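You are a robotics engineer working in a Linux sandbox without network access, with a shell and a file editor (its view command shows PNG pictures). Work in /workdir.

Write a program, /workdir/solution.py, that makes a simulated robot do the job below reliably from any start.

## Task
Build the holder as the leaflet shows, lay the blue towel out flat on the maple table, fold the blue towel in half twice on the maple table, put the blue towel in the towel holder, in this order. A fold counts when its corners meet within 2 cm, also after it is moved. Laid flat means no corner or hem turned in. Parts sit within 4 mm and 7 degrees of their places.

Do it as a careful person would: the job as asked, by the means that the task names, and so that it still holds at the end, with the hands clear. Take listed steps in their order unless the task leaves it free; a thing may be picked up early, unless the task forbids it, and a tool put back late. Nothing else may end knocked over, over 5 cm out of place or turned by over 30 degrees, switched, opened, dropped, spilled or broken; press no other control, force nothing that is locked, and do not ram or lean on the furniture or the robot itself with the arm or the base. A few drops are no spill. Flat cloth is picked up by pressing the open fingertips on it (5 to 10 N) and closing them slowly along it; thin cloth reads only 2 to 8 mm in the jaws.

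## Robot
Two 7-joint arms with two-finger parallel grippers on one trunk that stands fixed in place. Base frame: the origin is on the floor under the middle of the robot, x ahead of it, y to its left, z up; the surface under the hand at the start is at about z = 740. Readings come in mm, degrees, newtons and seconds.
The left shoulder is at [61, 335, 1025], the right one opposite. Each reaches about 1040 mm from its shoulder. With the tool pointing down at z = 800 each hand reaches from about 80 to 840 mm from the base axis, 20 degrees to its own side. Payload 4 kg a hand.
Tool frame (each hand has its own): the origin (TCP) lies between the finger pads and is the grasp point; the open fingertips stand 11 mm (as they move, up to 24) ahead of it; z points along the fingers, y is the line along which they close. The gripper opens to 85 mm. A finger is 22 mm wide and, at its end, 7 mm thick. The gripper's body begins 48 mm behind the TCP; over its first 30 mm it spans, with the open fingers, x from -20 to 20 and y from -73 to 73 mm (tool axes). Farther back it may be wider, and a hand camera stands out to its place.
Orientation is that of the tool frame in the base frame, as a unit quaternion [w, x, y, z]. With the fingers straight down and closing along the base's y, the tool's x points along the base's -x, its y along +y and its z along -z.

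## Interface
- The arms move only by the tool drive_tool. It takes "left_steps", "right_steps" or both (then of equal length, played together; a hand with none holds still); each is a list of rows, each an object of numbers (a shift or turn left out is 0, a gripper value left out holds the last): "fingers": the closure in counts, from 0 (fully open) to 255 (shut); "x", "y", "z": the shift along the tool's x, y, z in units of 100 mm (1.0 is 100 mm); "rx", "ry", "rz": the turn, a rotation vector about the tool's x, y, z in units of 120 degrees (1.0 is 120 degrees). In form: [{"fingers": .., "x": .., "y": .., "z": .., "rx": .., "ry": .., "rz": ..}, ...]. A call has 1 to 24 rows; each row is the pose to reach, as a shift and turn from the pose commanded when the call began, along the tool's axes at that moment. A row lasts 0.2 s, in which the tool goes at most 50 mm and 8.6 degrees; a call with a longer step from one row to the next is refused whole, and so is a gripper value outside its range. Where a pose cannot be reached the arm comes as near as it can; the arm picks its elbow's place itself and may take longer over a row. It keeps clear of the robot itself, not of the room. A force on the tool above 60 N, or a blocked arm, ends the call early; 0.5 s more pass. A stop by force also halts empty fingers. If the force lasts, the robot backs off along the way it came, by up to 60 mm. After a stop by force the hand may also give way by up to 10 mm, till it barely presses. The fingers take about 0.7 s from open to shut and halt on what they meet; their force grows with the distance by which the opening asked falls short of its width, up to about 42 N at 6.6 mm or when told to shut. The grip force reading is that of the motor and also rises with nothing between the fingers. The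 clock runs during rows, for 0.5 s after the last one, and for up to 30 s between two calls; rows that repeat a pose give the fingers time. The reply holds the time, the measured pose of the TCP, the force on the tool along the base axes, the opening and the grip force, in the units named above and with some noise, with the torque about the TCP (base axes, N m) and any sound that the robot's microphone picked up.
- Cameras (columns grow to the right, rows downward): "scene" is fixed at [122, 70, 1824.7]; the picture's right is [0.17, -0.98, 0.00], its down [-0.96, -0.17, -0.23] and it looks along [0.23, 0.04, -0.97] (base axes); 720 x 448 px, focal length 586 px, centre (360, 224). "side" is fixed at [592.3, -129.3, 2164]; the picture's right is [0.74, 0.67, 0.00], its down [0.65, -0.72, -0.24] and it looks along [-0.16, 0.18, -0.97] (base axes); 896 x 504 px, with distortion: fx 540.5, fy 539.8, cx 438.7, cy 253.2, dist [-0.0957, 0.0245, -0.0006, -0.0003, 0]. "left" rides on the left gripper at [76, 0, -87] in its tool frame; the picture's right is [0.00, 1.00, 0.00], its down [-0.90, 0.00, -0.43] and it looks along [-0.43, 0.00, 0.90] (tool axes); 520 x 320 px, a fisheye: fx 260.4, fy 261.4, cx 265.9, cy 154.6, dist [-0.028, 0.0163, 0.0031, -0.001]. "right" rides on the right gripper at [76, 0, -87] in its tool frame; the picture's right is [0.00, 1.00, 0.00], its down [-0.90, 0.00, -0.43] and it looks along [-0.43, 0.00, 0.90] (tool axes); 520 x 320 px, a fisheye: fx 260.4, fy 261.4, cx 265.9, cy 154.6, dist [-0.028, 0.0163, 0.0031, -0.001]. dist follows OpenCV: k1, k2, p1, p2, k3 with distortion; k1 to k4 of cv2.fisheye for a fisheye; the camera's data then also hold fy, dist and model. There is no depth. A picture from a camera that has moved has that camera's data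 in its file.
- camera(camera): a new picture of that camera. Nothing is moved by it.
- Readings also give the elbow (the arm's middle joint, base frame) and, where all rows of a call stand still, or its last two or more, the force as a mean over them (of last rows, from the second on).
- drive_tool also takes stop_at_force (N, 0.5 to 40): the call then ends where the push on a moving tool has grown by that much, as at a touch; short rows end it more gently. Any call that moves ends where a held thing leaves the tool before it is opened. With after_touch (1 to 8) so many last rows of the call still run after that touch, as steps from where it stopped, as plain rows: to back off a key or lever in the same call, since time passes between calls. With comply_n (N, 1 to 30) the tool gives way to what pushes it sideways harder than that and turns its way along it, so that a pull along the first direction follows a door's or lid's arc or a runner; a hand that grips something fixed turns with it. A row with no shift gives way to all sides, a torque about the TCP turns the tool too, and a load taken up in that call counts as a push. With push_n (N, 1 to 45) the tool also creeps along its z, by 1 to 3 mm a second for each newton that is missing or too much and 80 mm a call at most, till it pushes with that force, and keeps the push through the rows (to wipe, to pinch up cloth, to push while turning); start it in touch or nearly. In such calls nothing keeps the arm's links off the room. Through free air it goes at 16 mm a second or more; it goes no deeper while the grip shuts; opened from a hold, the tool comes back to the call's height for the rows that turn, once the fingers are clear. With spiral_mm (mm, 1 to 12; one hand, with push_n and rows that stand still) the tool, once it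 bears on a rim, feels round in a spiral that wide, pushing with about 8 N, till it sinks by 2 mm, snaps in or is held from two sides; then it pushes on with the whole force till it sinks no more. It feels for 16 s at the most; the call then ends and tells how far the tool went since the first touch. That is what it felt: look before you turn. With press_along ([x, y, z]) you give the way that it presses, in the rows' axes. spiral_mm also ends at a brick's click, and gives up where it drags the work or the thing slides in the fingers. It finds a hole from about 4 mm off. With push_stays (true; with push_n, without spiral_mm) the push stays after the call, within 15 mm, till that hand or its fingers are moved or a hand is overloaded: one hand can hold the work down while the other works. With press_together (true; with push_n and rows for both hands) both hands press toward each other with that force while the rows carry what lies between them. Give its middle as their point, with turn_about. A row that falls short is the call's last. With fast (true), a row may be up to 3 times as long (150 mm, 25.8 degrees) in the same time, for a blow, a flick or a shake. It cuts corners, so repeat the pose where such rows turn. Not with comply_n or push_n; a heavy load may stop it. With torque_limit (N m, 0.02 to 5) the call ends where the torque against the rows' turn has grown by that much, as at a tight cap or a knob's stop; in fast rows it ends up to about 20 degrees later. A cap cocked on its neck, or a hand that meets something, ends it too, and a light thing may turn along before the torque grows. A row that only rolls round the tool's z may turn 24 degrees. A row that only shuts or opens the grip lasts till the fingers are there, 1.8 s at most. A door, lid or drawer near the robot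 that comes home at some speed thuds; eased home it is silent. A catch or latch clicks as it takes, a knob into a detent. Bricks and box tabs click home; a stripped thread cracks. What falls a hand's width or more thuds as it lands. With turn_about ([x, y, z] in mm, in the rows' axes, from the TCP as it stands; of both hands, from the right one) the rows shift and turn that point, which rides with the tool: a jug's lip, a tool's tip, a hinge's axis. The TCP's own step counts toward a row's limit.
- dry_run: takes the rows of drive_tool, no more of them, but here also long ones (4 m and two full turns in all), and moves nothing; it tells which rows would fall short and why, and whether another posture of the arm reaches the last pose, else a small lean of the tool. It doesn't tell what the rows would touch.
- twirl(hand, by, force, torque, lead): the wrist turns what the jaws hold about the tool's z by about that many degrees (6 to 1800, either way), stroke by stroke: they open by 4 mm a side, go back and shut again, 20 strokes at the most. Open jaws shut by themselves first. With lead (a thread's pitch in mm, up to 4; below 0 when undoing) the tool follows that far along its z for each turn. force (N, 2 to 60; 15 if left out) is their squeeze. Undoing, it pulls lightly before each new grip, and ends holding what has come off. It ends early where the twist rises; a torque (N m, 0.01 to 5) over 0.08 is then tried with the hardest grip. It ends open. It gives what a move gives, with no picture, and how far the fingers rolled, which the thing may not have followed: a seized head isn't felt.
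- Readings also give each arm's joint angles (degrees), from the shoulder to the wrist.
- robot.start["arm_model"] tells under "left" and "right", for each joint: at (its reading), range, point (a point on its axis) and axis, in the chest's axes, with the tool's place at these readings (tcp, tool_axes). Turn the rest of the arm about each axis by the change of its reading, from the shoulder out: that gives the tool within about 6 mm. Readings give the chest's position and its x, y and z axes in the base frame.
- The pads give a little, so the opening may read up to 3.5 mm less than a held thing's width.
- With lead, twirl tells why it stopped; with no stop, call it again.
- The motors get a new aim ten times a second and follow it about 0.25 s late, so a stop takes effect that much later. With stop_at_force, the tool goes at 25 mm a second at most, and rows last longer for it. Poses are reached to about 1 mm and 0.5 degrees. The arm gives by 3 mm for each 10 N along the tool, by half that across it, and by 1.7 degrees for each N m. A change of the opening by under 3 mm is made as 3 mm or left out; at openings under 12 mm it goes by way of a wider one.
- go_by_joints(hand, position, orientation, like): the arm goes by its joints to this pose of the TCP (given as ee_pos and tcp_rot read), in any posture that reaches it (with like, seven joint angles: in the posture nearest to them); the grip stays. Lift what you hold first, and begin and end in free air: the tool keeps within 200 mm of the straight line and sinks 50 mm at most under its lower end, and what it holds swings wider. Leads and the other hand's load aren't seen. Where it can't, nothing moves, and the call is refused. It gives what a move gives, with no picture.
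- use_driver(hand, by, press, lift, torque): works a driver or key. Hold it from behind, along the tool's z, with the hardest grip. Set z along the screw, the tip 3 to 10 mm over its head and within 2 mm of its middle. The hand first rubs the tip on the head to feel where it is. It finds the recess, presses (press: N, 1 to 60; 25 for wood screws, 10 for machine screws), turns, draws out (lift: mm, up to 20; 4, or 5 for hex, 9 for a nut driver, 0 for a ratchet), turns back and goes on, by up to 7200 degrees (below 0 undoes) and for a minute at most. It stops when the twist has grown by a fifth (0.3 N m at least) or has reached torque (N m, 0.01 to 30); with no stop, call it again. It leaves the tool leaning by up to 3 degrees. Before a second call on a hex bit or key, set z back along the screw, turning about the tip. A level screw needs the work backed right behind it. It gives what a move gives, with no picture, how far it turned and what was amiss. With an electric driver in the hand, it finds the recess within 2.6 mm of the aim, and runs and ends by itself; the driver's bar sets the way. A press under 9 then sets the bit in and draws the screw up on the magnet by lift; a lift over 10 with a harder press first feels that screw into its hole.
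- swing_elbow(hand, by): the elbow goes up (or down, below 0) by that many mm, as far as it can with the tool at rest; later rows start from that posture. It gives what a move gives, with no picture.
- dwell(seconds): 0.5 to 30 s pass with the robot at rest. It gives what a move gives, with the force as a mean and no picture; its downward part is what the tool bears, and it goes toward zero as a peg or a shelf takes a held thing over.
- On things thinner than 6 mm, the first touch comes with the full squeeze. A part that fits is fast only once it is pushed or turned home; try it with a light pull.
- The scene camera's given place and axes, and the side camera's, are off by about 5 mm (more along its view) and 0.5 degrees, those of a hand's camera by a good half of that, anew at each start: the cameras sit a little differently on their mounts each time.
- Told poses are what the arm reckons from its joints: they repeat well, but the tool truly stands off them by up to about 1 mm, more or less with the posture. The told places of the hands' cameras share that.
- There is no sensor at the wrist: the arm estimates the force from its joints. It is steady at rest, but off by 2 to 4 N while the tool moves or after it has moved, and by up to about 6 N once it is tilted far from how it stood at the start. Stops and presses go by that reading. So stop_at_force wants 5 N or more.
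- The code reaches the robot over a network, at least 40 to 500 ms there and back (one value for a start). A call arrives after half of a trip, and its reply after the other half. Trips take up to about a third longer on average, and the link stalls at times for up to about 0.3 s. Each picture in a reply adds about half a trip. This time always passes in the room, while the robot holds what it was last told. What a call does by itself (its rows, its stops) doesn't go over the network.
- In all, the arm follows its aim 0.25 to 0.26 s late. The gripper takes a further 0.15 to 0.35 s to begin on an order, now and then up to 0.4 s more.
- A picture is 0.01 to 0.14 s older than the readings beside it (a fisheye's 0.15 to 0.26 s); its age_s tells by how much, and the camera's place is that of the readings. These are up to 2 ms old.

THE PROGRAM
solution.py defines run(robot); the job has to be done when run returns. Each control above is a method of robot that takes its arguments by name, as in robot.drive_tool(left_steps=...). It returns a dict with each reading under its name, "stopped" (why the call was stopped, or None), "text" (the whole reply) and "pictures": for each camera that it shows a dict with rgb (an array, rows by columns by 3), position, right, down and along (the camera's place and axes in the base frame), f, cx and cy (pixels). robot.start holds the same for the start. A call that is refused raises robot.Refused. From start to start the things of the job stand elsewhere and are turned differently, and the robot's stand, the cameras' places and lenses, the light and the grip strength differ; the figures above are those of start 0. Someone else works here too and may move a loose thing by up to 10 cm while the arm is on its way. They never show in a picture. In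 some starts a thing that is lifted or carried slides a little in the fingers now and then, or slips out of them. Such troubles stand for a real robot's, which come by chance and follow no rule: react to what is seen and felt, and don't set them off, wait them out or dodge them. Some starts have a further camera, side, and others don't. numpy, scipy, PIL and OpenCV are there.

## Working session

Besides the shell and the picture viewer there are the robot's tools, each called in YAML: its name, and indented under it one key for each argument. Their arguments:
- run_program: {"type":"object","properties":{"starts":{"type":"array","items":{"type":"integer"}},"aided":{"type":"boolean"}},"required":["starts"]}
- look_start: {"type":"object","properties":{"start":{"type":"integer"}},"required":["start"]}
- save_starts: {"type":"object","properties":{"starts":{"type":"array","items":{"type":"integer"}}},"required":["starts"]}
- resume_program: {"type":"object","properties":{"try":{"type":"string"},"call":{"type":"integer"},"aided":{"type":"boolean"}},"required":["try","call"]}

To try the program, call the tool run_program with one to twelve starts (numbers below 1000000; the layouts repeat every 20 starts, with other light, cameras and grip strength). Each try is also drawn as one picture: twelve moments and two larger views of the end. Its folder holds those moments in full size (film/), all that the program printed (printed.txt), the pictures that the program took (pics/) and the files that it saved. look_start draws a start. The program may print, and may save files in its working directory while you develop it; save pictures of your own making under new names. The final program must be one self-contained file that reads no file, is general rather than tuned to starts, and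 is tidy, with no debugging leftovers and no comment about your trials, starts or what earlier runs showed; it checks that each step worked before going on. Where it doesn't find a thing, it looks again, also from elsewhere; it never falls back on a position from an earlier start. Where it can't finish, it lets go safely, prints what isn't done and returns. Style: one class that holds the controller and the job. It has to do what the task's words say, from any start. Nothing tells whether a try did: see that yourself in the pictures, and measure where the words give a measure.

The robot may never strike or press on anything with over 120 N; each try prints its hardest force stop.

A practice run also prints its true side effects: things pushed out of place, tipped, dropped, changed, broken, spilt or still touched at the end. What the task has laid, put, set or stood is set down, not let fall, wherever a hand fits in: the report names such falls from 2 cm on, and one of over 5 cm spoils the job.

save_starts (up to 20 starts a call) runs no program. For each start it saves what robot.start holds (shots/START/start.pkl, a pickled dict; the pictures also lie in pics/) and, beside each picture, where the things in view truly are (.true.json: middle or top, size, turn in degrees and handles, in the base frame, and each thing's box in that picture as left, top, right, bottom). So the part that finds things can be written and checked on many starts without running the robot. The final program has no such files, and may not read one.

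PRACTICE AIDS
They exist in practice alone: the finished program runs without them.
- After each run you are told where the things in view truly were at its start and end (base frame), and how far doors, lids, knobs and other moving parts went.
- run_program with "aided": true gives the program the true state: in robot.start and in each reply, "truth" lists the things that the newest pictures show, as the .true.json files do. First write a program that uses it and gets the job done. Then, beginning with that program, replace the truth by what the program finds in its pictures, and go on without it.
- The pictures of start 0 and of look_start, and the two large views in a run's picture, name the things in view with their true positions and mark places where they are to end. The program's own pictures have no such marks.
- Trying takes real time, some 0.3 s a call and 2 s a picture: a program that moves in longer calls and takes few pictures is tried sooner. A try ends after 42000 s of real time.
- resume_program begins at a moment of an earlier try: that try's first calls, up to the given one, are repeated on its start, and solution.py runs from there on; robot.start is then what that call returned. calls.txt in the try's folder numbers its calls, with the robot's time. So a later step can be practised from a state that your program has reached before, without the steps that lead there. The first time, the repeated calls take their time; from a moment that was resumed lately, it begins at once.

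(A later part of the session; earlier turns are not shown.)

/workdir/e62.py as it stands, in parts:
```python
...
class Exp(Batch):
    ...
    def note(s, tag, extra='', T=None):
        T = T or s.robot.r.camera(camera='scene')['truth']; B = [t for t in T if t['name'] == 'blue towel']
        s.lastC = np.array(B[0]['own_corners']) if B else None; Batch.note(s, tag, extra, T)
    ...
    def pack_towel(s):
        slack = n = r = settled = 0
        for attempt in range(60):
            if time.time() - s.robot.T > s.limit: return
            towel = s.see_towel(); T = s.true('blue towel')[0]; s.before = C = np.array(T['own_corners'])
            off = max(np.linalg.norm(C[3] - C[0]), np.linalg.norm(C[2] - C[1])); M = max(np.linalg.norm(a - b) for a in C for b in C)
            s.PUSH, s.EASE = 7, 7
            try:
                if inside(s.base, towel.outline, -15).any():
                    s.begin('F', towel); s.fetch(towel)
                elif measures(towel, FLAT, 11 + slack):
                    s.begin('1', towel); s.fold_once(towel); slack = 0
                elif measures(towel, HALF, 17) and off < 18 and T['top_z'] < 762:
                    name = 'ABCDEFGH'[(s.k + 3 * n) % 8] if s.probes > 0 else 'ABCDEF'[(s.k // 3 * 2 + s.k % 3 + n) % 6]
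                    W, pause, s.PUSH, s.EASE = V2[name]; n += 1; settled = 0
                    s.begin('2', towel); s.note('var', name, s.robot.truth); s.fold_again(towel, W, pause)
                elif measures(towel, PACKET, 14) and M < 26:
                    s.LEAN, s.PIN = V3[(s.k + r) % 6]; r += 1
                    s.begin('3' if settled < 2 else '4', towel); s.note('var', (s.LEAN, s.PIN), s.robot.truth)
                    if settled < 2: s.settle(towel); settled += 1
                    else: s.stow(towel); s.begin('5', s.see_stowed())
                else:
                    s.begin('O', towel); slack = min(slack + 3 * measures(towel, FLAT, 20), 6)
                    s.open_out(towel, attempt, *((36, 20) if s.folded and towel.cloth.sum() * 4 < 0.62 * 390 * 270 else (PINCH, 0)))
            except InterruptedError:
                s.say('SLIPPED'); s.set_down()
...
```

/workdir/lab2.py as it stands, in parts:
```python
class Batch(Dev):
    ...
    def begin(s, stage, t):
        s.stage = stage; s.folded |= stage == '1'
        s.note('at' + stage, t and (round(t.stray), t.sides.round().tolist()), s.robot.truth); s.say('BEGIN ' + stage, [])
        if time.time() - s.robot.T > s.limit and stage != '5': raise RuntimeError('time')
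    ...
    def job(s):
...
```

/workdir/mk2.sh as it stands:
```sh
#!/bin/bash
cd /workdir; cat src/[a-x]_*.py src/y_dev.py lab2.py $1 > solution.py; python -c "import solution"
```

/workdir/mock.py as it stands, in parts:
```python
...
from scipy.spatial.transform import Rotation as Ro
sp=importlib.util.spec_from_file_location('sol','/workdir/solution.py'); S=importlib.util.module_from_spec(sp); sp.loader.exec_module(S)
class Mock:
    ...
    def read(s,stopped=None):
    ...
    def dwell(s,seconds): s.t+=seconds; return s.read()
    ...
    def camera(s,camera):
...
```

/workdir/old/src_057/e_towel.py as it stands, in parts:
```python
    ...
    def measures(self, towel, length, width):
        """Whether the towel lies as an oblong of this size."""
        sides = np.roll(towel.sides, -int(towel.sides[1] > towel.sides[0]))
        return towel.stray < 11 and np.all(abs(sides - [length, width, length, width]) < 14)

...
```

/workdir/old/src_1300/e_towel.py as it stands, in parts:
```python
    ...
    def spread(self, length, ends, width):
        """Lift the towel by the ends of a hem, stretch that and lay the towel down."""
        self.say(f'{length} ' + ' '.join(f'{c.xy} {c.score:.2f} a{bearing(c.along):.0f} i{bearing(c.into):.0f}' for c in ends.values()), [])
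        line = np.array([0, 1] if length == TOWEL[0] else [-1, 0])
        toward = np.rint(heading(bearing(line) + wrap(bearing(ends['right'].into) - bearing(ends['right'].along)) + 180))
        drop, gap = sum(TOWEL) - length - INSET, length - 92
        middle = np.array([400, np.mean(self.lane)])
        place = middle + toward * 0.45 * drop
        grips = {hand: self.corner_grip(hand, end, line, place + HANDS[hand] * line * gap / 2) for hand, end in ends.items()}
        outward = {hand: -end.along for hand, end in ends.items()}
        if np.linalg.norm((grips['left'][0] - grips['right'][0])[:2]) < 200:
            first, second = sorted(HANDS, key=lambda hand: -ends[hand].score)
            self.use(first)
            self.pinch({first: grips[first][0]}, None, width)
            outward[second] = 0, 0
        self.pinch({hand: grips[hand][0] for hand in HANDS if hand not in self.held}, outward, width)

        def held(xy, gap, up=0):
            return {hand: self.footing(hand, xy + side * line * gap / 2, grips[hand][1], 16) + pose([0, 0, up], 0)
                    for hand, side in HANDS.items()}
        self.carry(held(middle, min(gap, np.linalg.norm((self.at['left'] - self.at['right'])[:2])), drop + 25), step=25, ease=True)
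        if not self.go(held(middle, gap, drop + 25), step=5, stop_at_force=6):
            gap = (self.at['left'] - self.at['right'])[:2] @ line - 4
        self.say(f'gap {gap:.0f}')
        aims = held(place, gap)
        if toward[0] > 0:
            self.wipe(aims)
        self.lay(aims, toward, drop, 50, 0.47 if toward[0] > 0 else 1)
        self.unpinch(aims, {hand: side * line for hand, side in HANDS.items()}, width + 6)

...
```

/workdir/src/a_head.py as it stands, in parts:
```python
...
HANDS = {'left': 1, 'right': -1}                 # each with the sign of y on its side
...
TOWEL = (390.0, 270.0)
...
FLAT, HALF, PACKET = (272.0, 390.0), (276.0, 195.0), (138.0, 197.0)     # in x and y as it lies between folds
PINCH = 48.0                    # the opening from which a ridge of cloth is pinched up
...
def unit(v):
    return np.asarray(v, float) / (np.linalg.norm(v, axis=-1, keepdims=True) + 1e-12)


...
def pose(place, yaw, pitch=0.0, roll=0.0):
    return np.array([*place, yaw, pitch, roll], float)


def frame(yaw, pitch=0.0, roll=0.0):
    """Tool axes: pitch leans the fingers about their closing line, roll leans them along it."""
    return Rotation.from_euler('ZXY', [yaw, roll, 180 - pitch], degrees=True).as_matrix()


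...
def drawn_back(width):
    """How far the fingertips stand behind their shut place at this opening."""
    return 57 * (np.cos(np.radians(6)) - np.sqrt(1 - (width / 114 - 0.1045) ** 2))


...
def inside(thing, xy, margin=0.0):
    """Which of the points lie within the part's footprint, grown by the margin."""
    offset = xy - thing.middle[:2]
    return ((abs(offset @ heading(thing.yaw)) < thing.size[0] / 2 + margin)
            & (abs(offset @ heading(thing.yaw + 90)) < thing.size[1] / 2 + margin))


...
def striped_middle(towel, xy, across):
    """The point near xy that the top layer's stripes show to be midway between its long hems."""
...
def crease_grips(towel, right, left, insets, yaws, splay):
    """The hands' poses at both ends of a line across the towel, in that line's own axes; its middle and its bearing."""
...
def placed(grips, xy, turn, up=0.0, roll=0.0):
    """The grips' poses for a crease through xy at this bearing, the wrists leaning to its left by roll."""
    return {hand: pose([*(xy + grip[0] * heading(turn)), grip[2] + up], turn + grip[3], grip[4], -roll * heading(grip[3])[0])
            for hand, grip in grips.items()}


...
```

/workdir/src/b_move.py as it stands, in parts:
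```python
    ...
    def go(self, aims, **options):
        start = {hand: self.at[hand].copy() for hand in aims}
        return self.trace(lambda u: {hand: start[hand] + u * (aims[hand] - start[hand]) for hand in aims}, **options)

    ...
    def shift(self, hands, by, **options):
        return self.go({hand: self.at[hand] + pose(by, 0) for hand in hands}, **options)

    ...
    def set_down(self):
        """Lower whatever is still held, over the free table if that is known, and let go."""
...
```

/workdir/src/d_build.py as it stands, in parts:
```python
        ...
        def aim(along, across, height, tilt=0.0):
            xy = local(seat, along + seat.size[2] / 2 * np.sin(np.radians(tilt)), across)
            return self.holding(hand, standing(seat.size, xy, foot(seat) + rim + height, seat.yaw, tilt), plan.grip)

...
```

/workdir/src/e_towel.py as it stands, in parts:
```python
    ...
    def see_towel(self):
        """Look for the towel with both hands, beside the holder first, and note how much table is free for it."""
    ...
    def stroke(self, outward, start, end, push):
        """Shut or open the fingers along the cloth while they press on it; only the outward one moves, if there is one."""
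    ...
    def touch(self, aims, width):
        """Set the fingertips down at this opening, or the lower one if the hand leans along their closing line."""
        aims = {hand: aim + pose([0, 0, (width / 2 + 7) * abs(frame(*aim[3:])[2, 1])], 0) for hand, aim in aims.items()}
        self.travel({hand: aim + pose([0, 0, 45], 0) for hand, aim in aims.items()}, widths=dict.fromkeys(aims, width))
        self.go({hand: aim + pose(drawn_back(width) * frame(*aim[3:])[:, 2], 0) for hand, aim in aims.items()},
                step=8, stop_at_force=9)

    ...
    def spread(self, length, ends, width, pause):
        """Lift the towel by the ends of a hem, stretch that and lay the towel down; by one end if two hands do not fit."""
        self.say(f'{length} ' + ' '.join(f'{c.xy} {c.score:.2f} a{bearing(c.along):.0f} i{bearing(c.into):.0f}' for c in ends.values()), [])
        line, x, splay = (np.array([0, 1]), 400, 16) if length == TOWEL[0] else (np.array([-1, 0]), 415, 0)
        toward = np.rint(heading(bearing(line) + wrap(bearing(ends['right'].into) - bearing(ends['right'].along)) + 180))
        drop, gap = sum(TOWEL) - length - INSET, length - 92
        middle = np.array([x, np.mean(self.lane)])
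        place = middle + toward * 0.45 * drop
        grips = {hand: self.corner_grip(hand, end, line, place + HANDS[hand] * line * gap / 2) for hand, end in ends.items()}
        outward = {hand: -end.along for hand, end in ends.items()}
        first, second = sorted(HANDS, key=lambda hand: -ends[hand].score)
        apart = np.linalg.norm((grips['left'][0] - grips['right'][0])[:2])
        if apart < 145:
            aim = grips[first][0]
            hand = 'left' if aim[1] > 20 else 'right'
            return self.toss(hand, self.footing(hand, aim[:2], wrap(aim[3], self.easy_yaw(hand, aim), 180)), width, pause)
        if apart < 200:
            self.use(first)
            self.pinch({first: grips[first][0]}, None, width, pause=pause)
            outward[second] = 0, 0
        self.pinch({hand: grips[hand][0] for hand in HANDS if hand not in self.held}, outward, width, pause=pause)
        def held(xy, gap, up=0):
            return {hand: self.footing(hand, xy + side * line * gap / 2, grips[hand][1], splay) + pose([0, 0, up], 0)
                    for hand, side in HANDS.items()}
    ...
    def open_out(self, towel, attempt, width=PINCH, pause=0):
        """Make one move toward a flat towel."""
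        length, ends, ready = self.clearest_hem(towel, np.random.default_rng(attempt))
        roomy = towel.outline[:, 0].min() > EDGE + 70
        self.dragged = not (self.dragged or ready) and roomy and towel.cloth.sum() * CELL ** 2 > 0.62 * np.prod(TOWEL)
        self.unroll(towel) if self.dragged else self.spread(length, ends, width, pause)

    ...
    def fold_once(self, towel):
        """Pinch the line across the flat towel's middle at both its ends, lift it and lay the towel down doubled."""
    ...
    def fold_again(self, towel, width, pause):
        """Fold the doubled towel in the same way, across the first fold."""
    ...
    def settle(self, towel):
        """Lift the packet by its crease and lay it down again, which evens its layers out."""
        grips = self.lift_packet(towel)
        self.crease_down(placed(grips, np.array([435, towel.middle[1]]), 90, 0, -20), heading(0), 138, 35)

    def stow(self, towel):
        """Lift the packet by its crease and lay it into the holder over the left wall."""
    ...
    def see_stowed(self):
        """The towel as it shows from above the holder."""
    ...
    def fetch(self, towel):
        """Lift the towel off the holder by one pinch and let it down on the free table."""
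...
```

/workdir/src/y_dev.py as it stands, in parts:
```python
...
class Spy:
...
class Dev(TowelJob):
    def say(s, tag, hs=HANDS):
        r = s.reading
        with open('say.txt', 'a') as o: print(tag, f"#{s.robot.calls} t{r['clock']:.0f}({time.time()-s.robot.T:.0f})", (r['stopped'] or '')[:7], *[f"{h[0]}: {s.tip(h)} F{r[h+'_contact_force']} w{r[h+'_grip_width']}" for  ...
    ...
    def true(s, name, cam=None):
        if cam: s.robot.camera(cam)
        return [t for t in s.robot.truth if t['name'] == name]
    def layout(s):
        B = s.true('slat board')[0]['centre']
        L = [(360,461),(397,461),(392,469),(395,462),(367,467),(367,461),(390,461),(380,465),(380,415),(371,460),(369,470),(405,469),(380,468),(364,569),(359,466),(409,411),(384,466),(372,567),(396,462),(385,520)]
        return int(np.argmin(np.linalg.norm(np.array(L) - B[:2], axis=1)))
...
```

```bash
cd /workdir; ls runs/081_start323 | head -50 | tr '\n' ' '; ls runs/081_start322 | tr '\n' ' '; cat > pk.py <<'E'
import pickle,sys,glob,cv2,numpy as np
def load(d,n): return pickle.load(open(glob.glob(f'{d}/p{n:03d}_*.pkl')[0],'rb'))
def crop(c,box,k): return cv2.resize(np.ascontiguousarray(c['rgb'][box[2]:box[3],box[0]:box[1],::-1]),None,fx=k,fy=k,interpolation=cv2.INTER_CUBIC)
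def sheet(ims,cols,name):
    ims=ims+[0*ims[0]]*(-len(ims)%cols); cv2.imwrite(name,np.vstack([np.hstack(ims[i:i+cols]) for i in range(0,len(ims),cols)]))
E
python - <<'E'
from pk import *
import os
os.chdir('/workdir')
ims=[crop(load('runs/081_start323',n),(80,440,0,260),1.3) for n in (20,22,24,26,28,30)]
sheet(ims,3,'v/a.png')
N=[eval(l) for l in open('runs/081_start322/note.txt')]
ims=[]
for n in N:
    if n[0]=='pic': im=crop(load('runs/081_start322',n[5][1]),(170,350,90,260),2.4); cv2.putText(im,f'{n[5][0]} {n[3]}',(3,16),0,0.6,(0,0,255),1); ims.append(im)
    print(n[0],n[2],n[3],n[5])
sheet(ims,3,'v/b.png')
E
```

```text
V.txt calls.txt film film.png log.txt mount.txt note.txt p001_right_findbase.pkl p002_right_findbase.pkl p003_right_calibrate.pkl p004_right_calibrate.pkl p005_right_calibrate.pkl p006_right_calibrate.pkl p007_left_findbase.pkl p008_left_calibrate.pkl p009_left_calibrate.pkl p010_left_calibrate.pkl p011_left_calibrate.pkl p012_left_seetowel.pkl p013_right_seetowel.pkl p014_left_seetowel.pkl p015_right_seetowel.pkl p016_left_seetowel.pkl p017_right_seetowel.pkl p018_left_seetowel.pkl p019_right_seetowel.pkl p020_left_seetowel.pkl p021_right_seetowel.pkl p022_left_seetowel.pkl p023_right_seetowel.pkl p024_left_seetowel.pkl p025_right_seetowel.pkl p026_left_seetowel.pkl p027_right_seetowel.pkl p028_left_seetowel.pkl p029_right_seetowel.pkl p030_left_seetowel.pkl p031_right_seetowel.pkl pics printed.txt say.txt solution.py V.txt calls.txt film film.png log.txt mount.txt note.txt p001_right_findbase.pkl p002_right_findbase.pkl p003_right_calibrate.pkl p004_right_calibrate.pkl p005_right_calibrate.pkl p006_right_calibrate.pkl p007_left_findbase.pkl p008_left_calibrate.pkl p009_left_calibrate.pkl p010_left_calibrate.pkl p011_left_calibrate.pkl p012_left_seetowel.pkl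 p013_right_seetowel.pkl p014_left_seetowel.pkl p015_right_seetowel.pkl p016_left_seetowel.pkl p017_right_seetowel.pkl p018_left_pinch.pkl p019_left_pinch.pkl p020_left_seetowel.pkl p021_right_seetowel.pkl p022_left_pinch.pkl p023_left_pinch.pkl p024_left_pinch.pkl p025_left_seetowel.pkl p026_right_seetowel.pkl p027_left_seetowel.pkl p028_right_seetowel.pkl pics printed.txt say.txt solution.py atO [[458.0, 46.0, 741.0], [402.0, 133.0, 741.0], [352.0, 297.0, 741.0], [470.0, 141.0, 741.0]] [85.0, 85.0] (35, [161.0, 210.0, 125.0, 228.0])
at1 [[552.0, -38.0, 741.0], [281.0, -30.0, 741.0], [275.0, 352.0, 751.0], [541.0, 350.0, 741.0]] [85.0, 85.0] (5, [269.0, 380.0, 274.0, 386.0])
at2 [[551.0, 236.0, 741.0], [279.0, 230.0, 743.0], [274.0, 236.0, 751.0], [547.0, 238.0, 743.0]] [85.0, 85.0] (3, [270.0, 196.0, 277.0, 196.0])
var [[551.0, 236.0, 741.0], [279.0, 230.0, 743.0], [274.0, 236.0, 751.0], [547.0, 238.0, 743.0]] [85.0, 85.0] C
pic [[545.0, 237.0, 741.0], [288.0, 229.0, 745.0], [286.0, 237.0, 749.0], [537.0, 239.0, 743.0]] [20.3, 19.5] ('2tent', 18)
2closed [[547.0, 229.0, 741.0], [285.0, 226.0, 745.0], [292.0, 238.0, 750.0], [533.0, 236.0, 743.0]] [2.7, 3.9] 
pic [[547.0, 229.0, 741.0], [285.0, 226.0, 745.0], [292.0, 239.0, 750.0], [533.0, 236.0, 743.0]] [2.7, 3.9] ('2closed', 19)
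at2 [[557.0, 237.0, 741.0], [284.0, 232.0, 745.0], [289.0, 243.0, 749.0], [542.0, 244.0, 743.0]] [85.0, 85.0] (5, [269.0, 196.0, 273.0, 194.0])
var [[557.0, 237.0, 741.0], [284.0, 232.0, 745.0], [289.0, 243.0, 749.0], [542.0, 244.0, 743.0]] [85.0, 85.0] D
pic [[551.0, 236.0, 741.0], [297.0, 234.0, 745.0], [298.0, 241.0, 751.0], [531.0, 243.0, 743.0]] [12.5, 13.7] ('2tent', 22)
2closed [[553.0, 232.0, 741.0], [293.0, 230.0, 745.0], [294.0, 237.0, 751.0], [531.0, 241.0, 743.0]] [2.3, 4.3] 
pic [[553.0, 232.0, 741.0], [293.0, 230.0, 745.0], [294.0, 237.0, 751.0], [531.0, 241.0, 743.0]] [2.3, 4.3] ('2closed', 23)
pic [[537.0, 231.0, 741.0], [301.0, 225.0, 745.0], [301.0, 233.0, 749.0], [514.0, 240.0, 743.0]] [2.3, 4.3] ('2lifted', 24)
2hung [[456.0, 168.0, 741.0], [388.0, 146.0, 741.0], [379.0, 236.0, 785.0], [419.0, 234.0, 784.0]] [2.3, 4.3] 
2low [[351.0, 133.0, 741.0], [296.0, 125.0, 741.0], [318.0, 239.0, 754.0], [324.0, 238.0, 741.0]] [2.7, 4.3] 
atO [[351.0, 133.0, 741.0], [296.0, 124.0, 741.0], [318.0, 240.0, 754.0], [324.0, 238.0, 741.0]] [84.6, 85.0] (18, [154.0, 201.0, 135.0, 193.0])
atO [[568.0, 61.0, 752.0], [376.0, 78.0, 749.0], [258.0, 263.0, 749.0], [531.0, 277.0, 741.0]] [84.6, 85.0] (24, [289.0, 258.0, 260.0, 214.0])
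```

View /workdir/v/a.png

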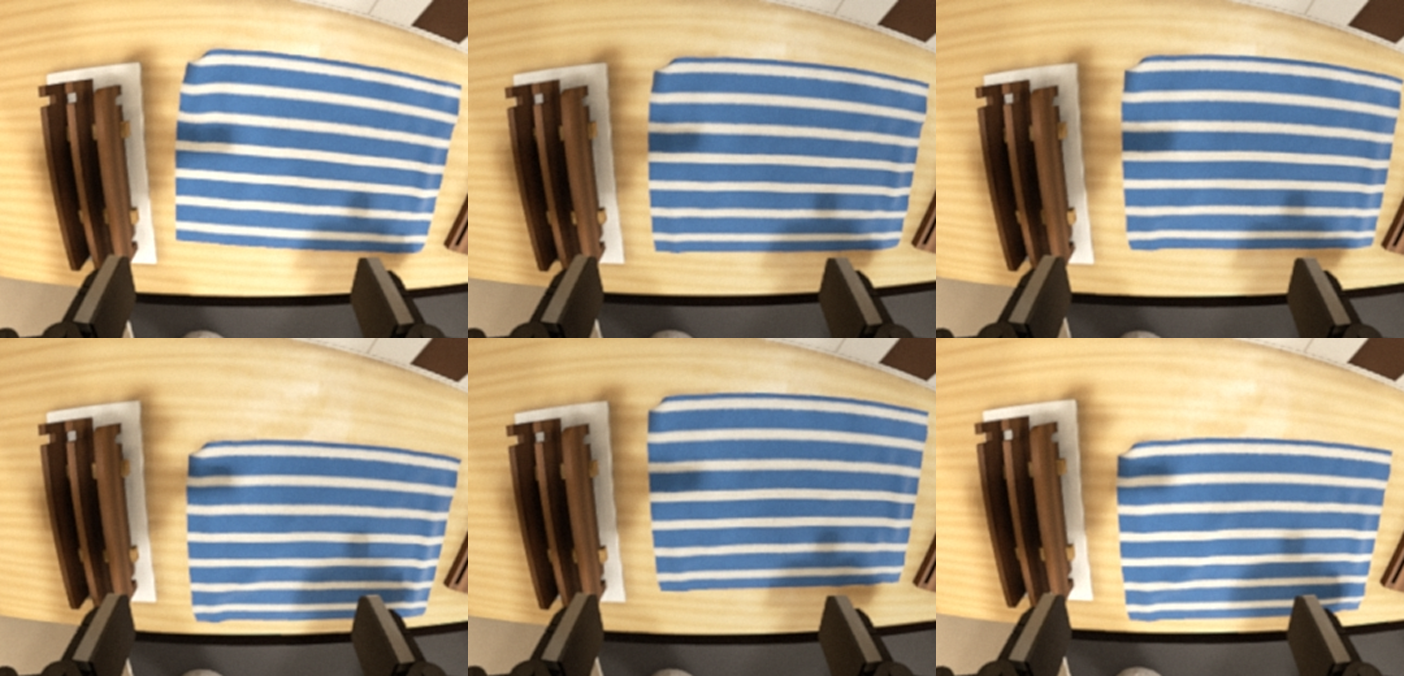

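View /workdir/v/b.png

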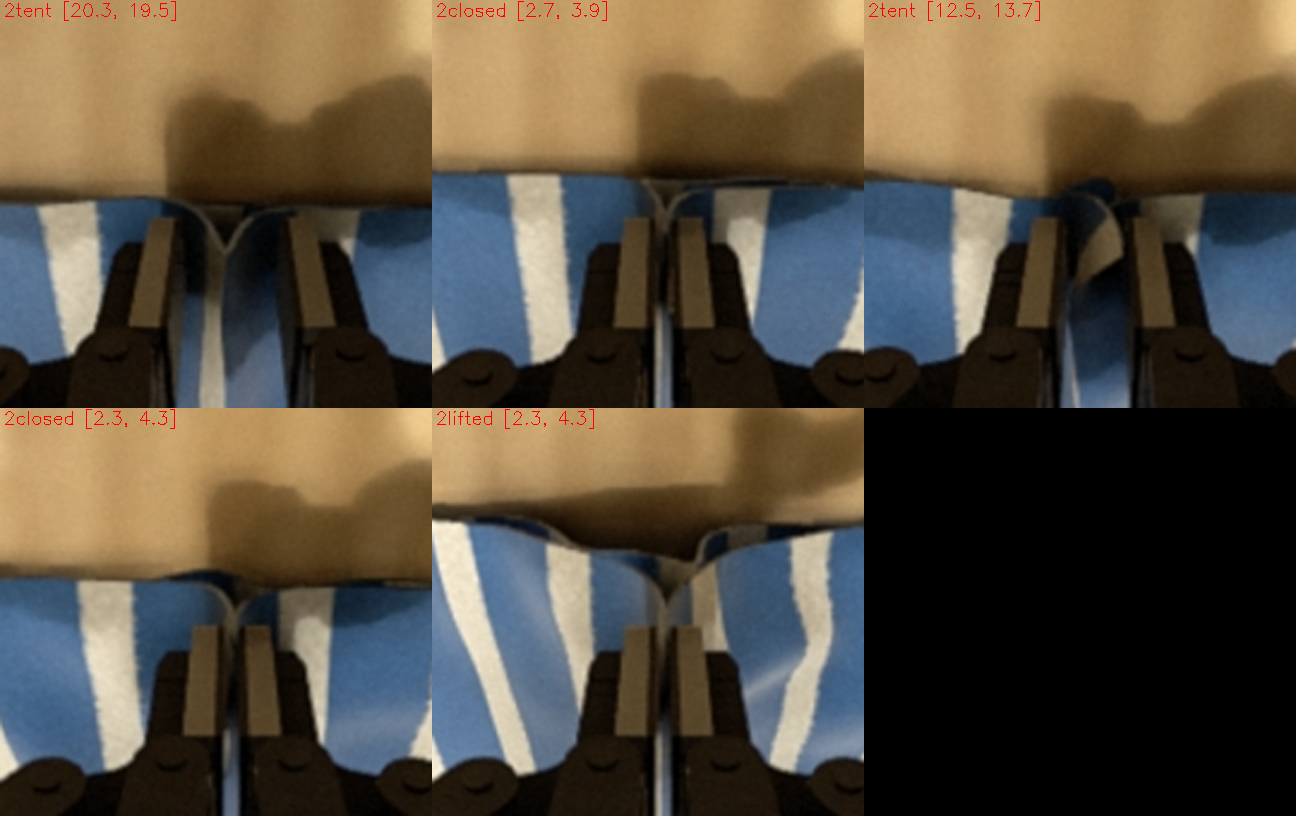

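```bash
cd /workdir; python - <<'E'
from pk import *
ims=[]
for n in (18,19,22,23,24):
    im=crop(load('runs/081_start322',n),(225,300,140,215),6); ims.append((255*(im/255.)**0.5).astype(np.uint8))
sheet(ims,3,'v/b.png')
E
```

```text
(no output)
```

View /workdir/v/b.png

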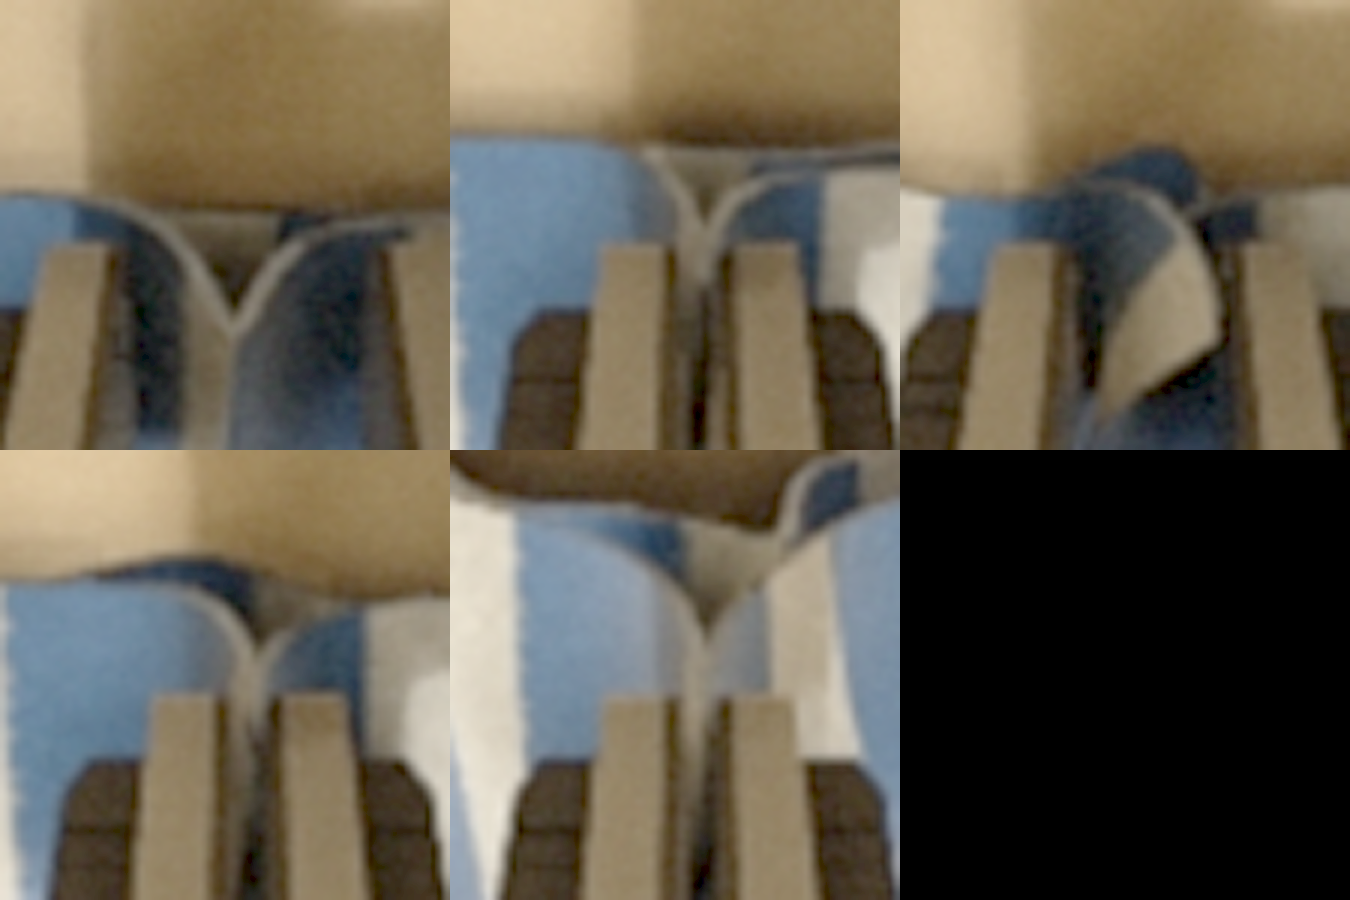

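```bash
cd /workdir; cat > solution.py <<'E'
import time
def run(robot):
    t = time.time(); robot.dwell(seconds=6); print('wall', round(t) % 10000, round(time.time()) % 10000)
    raise SystemError
E
```

```text
(no output)
```

resume_program:
  try: "081_start322"
  call: 3
  aided: true

```text
start 322: the program crashed; ended at 17 s after 1 calls; force stops 0; side effects: none; picture: runs/082_start322/film.png
truly, at the start (base frame, mm): towel holder middle [371.0, -204.0, 749.0], turned -99.0 degrees; side slat middle [383.0, 508.0, 782.0], turned -76.0 degrees; side slat middle [392.0, 469.0, 782.0], turned -76.0 degrees; cross slat middle [402.0, 430.0, 786.0], turned -76.0 degrees; blue towel middle [382.0, 136.0, 761.0], its own corners [[458.0, 46.0, 741.0], [402.0, 133.0, 741.0], [352.0, 297.0, 741.0], [470.0, 141.0, 741.0]], 27% lying open; maple table top [585.0, 120.0, 740.0], turned -90.0 degrees; towel holder top [353.0, -201.0, 759.0], turned -99.0 degrees; slat board middle [392.0, 469.0, 754.0], turned -76.0 degrees; towel holder leaflet middle [717.0, 127.0, 873.0], turned -93.0 degrees
truly, at the end (base frame, mm): towel holder middle [371.0, -204.0, 749.0], turned -99.0 degrees; side slat middle [383.0, 508.0, 782.0], turned -76.0 degrees; side slat middle [392.0, 469.0, 782.0], turned -76.0 degrees; cross slat middle [402.0, 430.0, 786.0], turned -76.0 degrees; blue towel middle [382.0, 136.0, 761.0], its own corners [[458.0, 46.0, 741.0], [402.0, 133.0, 741.0], [352.0, 297.0, 741.0], [470.0, 141.0, 741.0]], 27% lying open; maple table top [585.0, 120.0, 740.0], turned -90.0 degrees; towel holder top [353.0, -201.0, 759.0], turned -99.0 degrees; slat board middle [392.0, 469.0, 754.0], turned -76.0 degrees
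wall 6040 6055
Traceback (most recent call last):
  File "solution.py", line 4, in run
    raise SystemError
SystemError
```

resume_program:
  try: "081_start323"
  call: 3
  aided: true

```text
start 323: the program crashed; ended at 17 s after 1 calls; force stops 0; side effects: none; picture: runs/083_start323/film.png
truly, at the start (base frame, mm): towel holder middle [382.0, -221.0, 749.0], turned -105.0 degrees; side slat middle [395.0, 503.0, 782.0], turned -90.0 degrees; side slat middle [395.0, 463.0, 782.0], turned -90.0 degrees; cross slat middle [395.0, 423.0, 786.0], turned -90.0 degrees; blue towel middle [382.0, 136.0, 761.0], its own corners [[458.0, 46.0, 741.0], [402.0, 133.0, 741.0], [352.0, 297.0, 741.0], [470.0, 141.0, 741.0]], 27% lying open; maple table top [585.0, 120.0, 740.0], turned -90.0 degrees; towel holder top [365.0, -216.0, 759.0], turned -105.0 degrees; slat board middle [395.0, 463.0, 754.0], turned -90.0 degrees; towel holder leaflet middle [701.0, 96.0, 873.0], turned -98.0 degrees
truly, at the end (base frame, mm): towel holder middle [382.0, -221.0, 749.0], turned -105.0 degrees; side slat middle [395.0, 503.0, 782.0], turned -90.0 degrees; side slat middle [395.0, 463.0, 782.0], turned -90.0 degrees; cross slat middle [395.0, 423.0, 786.0], turned -90.0 degrees; blue towel middle [382.0, 136.0, 761.0], its own corners [[458.0, 46.0, 741.0], [402.0, 133.0, 741.0], [352.0, 297.0, 741.0], [470.0, 141.0, 741.0]], 27% lying open; maple table top [585.0, 120.0, 740.0], turned -90.0 degrees; towel holder top [365.0, -216.0, 759.0], turned -105.0 degrees; slat board middle [395.0, 463.0, 754.0], turned -90.0 degrees
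wall 6142 6151
Traceback (most recent call last):
  File "solution.py", line 4, in run
    raise SystemError
SystemError
```

```bash
cd /workdir; python - <<'E'
def sub(path,a,b):
    t=open(path).read(); assert t.count(a)==1,(path,a,t.count(a)); open(path,'w').write(t.replace(a,b))
T='src/e_towel.py'
sub(T,"line, x, splay = (np.array([0, 1]), 400, 16) if length == TOWEL[0] else (np.array([-1, 0]), 415, 0)","line = np.array([0, 1] if length == TOWEL[0] else [-1, 0])")
sub(T,"np.array([x, np.mean(self.lane)])","np.array([400, np.mean(self.lane)])")
sub(T,"grips[hand][1], splay)","grips[hand][1], 16)")
sub(T,"if apart < 145:","if apart < 112:")
E
cat > e63.py <<'E'
V2 = dict(A=(40, 22, 9, 8.2), B=(40, 14, 9, 8.2), C=(44, 22, 9, 8.2), D=(44, 14, 7, 7.0), E=(48, 24, 9, 8.2), F=(37, 18, 9, 7.7), G=(84, 24, 9, 7.7), H=(42, 22, 16, 10.2))
V3 = [(20, 16), (26, 17), (20, 20), (14, 16), (20, 12), (26, 21)]
VT = [(40, 9, 6, 16), (40, 3, 6, 16), (40, 18, 6, 16), (56, 9, 6, 16), (82, 9, 6, 16), (40, 9, 0, 24), (32, 9, 6, 16), (44, 9, 6, 8)]
class Exp(Batch):
    PUSH, EASE = 9, 8.2
    def pic(s, tag): s.robot.camera('left'); s.note('pic', (tag, s.robot.n), s.robot.truth)
    def cn(s, tag):
        if s.stage in '234' and tag in ('closed', 'hung', 'low') or s.stage + tag in ('4over', '4free'): s.note(s.stage + tag); s.now = s.lastC
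        if s.stage == '2' and tag in ('tent', 'closed', 'lifted') or s.stage in '34' and tag in ('touch', 'closed') or s.stage == 'O' and s.folded and tag == 'lifted': s.pic(s.stage + tag)
    def note(s, tag, extra='', T=None):
        T = T or s.robot.r.camera(camera='scene')['truth']; B = [t for t in T if t['name'] == 'blue towel']
        s.lastC = np.array(B[0]['own_corners']) if B else None; Batch.note(s, tag, extra, T)
    def veto(s): return False
    def tents(s, towel, names):
        a, b, c, d = towel.corners
        right, left = (striped_middle(towel, (near + far) / 2, unit(far - near)) for near, far in ((a, b), (d, c)))
        for i, (W, push, splay, inset) in enumerate(names):
            grips, middle, turn = crease_grips(towel, right, left, (inset, 15), (-180, -360), splay)
            aims = placed(grips, middle, turn); way = dict.fromkeys(HANDS, (0, 0))
            if i == 0: s.touch(aims, W)
            else:
                s.go({h: aim + pose([0, 0, 14], 0) for h, aim in aims.items()}, widths=dict.fromkeys(HANDS, W), hold=3)
                s.go({h: aim + pose(drawn_back(W) * frame(*aim[3:])[:, 2], 0) for h, aim in aims.items()}, step=8, stop_at_force=9)
            s.note('pre', (W, push, splay, inset))
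            s.stroke(way, W, W - 20, push); s.pic('T')
            s.stroke(way, W - 20, W + 1, push); s.shift(HANDS, [0, 0, 16])
        s.shift(HANDS, [0, 0, 60], step=20)
    def pack_towel(s):
        slack = n = r = settled = 0
        for attempt in range(60):
            if time.time() - s.robot.T > s.limit: return
            towel = s.see_towel(); T = s.true('blue towel')[0]; s.before = C = np.array(T['own_corners'])
            off = max(np.linalg.norm(C[3] - C[0]), np.linalg.norm(C[2] - C[1])); M = max(np.linalg.norm(a - b) for a in C for b in C)
            s.PUSH, s.EASE = 7, 7
            try:
                if inside(s.base, towel.outline, -15).any():
                    s.begin('F', towel); s.fetch(towel)
                elif measures(towel, FLAT, 11 + slack):
                    s.begin('1', towel); s.fold_once(towel); slack = 0
                elif measures(towel, HALF, 17) and off < 18 and T['top_z'] < 762 and s.probes:
                    s.begin('T', towel); s.probes = 0; s.tents(towel, [VT[(s.k // 3 * 2 + i) % 8] for i in range(7)])
                elif measures(towel, HALF, 17) and off < 18 and T['top_z'] < 762:
                    name = 'ACBFDAHE'[(s.k - s.k // 3 - 1 + 3 * n) % 8]
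                    W, pause, s.PUSH, s.EASE = V2[name]; n += 1; settled = 0
                    s.begin('2', towel); s.note('var', name, s.robot.truth); s.fold_again(towel, W, pause)
                elif measures(towel, PACKET, 14) and M < 26:
                    s.LEAN, s.PIN = V3[(s.k + r) % 6]; r += 1
                    s.begin('3' if settled < 2 else '4', towel); s.note('var', (s.LEAN, s.PIN), s.robot.truth)
                    if settled < 2: s.settle(towel); settled += 1
                    else: s.stow(towel); s.begin('5', s.see_stowed())
                else:
                    s.begin('O', towel); slack = min(slack + 3 * measures(towel, FLAT, 20), 6)
                    s.open_out(towel, attempt, *((36, 20) if s.folded and towel.cloth.sum() * 4 < 0.62 * 390 * 270 else (PINCH, 0)))
            except InterruptedError:
                s.say('SLIPPED'); s.set_down()
            except RuntimeError as e:
                if 'time' in str(e): return
                s.say('STUCK'); s.set_down()
def run(robot):
    J = Exp(Spy(robot)); J.k = k = J.layout() % 12; J.assemble = False; J.limit = 2700; J.probes = k % 3 == 0
    open('V.txt', 'w').write('')
    J.job()
    if k == 0: raise SystemError
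E
./mk2.sh e63.py; diff <(sed -n '/def spread/,/def unroll/p' old/src_1300/e_towel.py) <(sed -n '/def spread/,/def unroll/p' src/e_towel.py); sed -i 's/for attempt in range(60)/for attempt in range(8)/' solution.py; timeout 300 python mock.py 3 | cut -c1-600; grep -c . /tmp/mock/note.txt; ./mk2.sh e63.py
```

```text
1,2c1,2
<     def spread(self, length, ends, width):
<         """Lift the towel by the ends of a hem, stretch that and lay the towel down."""
---
>     def spread(self, length, ends, width, pause):
>         """Lift the towel by the ends of a hem, stretch that and lay the towel down; by one end if two hands do not fit."""
11,12c11,17
<         if np.linalg.norm((grips['left'][0] - grips['right'][0])[:2]) < 200:
<             first, second = sorted(HANDS, key=lambda hand: -ends[hand].score)
---
>         first, second = sorted(HANDS, key=lambda hand: -ends[hand].score)
>         apart = np.linalg.norm((grips['left'][0] - grips['right'][0])[:2])
>         if apart < 112:
>             aim = grips[first][0]
>             hand = 'left' if aim[1] > 20 else 'right'
>             return self.toss(hand, self.footing(hand, aim[:2], wrap(aim[3], self.easy_yaw(hand, aim), 180)), width, pause)
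>         if apart < 200:
14c19
<             self.pinch({first: grips[first][0]}, None, width)
---
>             self.pinch({first: grips[first][0]}, None, width, pause=pause)
16c21
<         self.pinch({hand: grips[hand][0] for hand in HANDS if hand not in self.held}, outward, width)
---
>         self.pinch({hand: grips[hand][0] for hand in HANDS if hand not in self.held}, outward, width, pause=pause)
24a30
>         self.raise_elbow('left')
3 t 402 calls 198 pics 67    MOCK lean right -3 [ 326. -228. 1194.] 178    MOCK lean right -3 [ 326. -228. 1194.] 194
269
```

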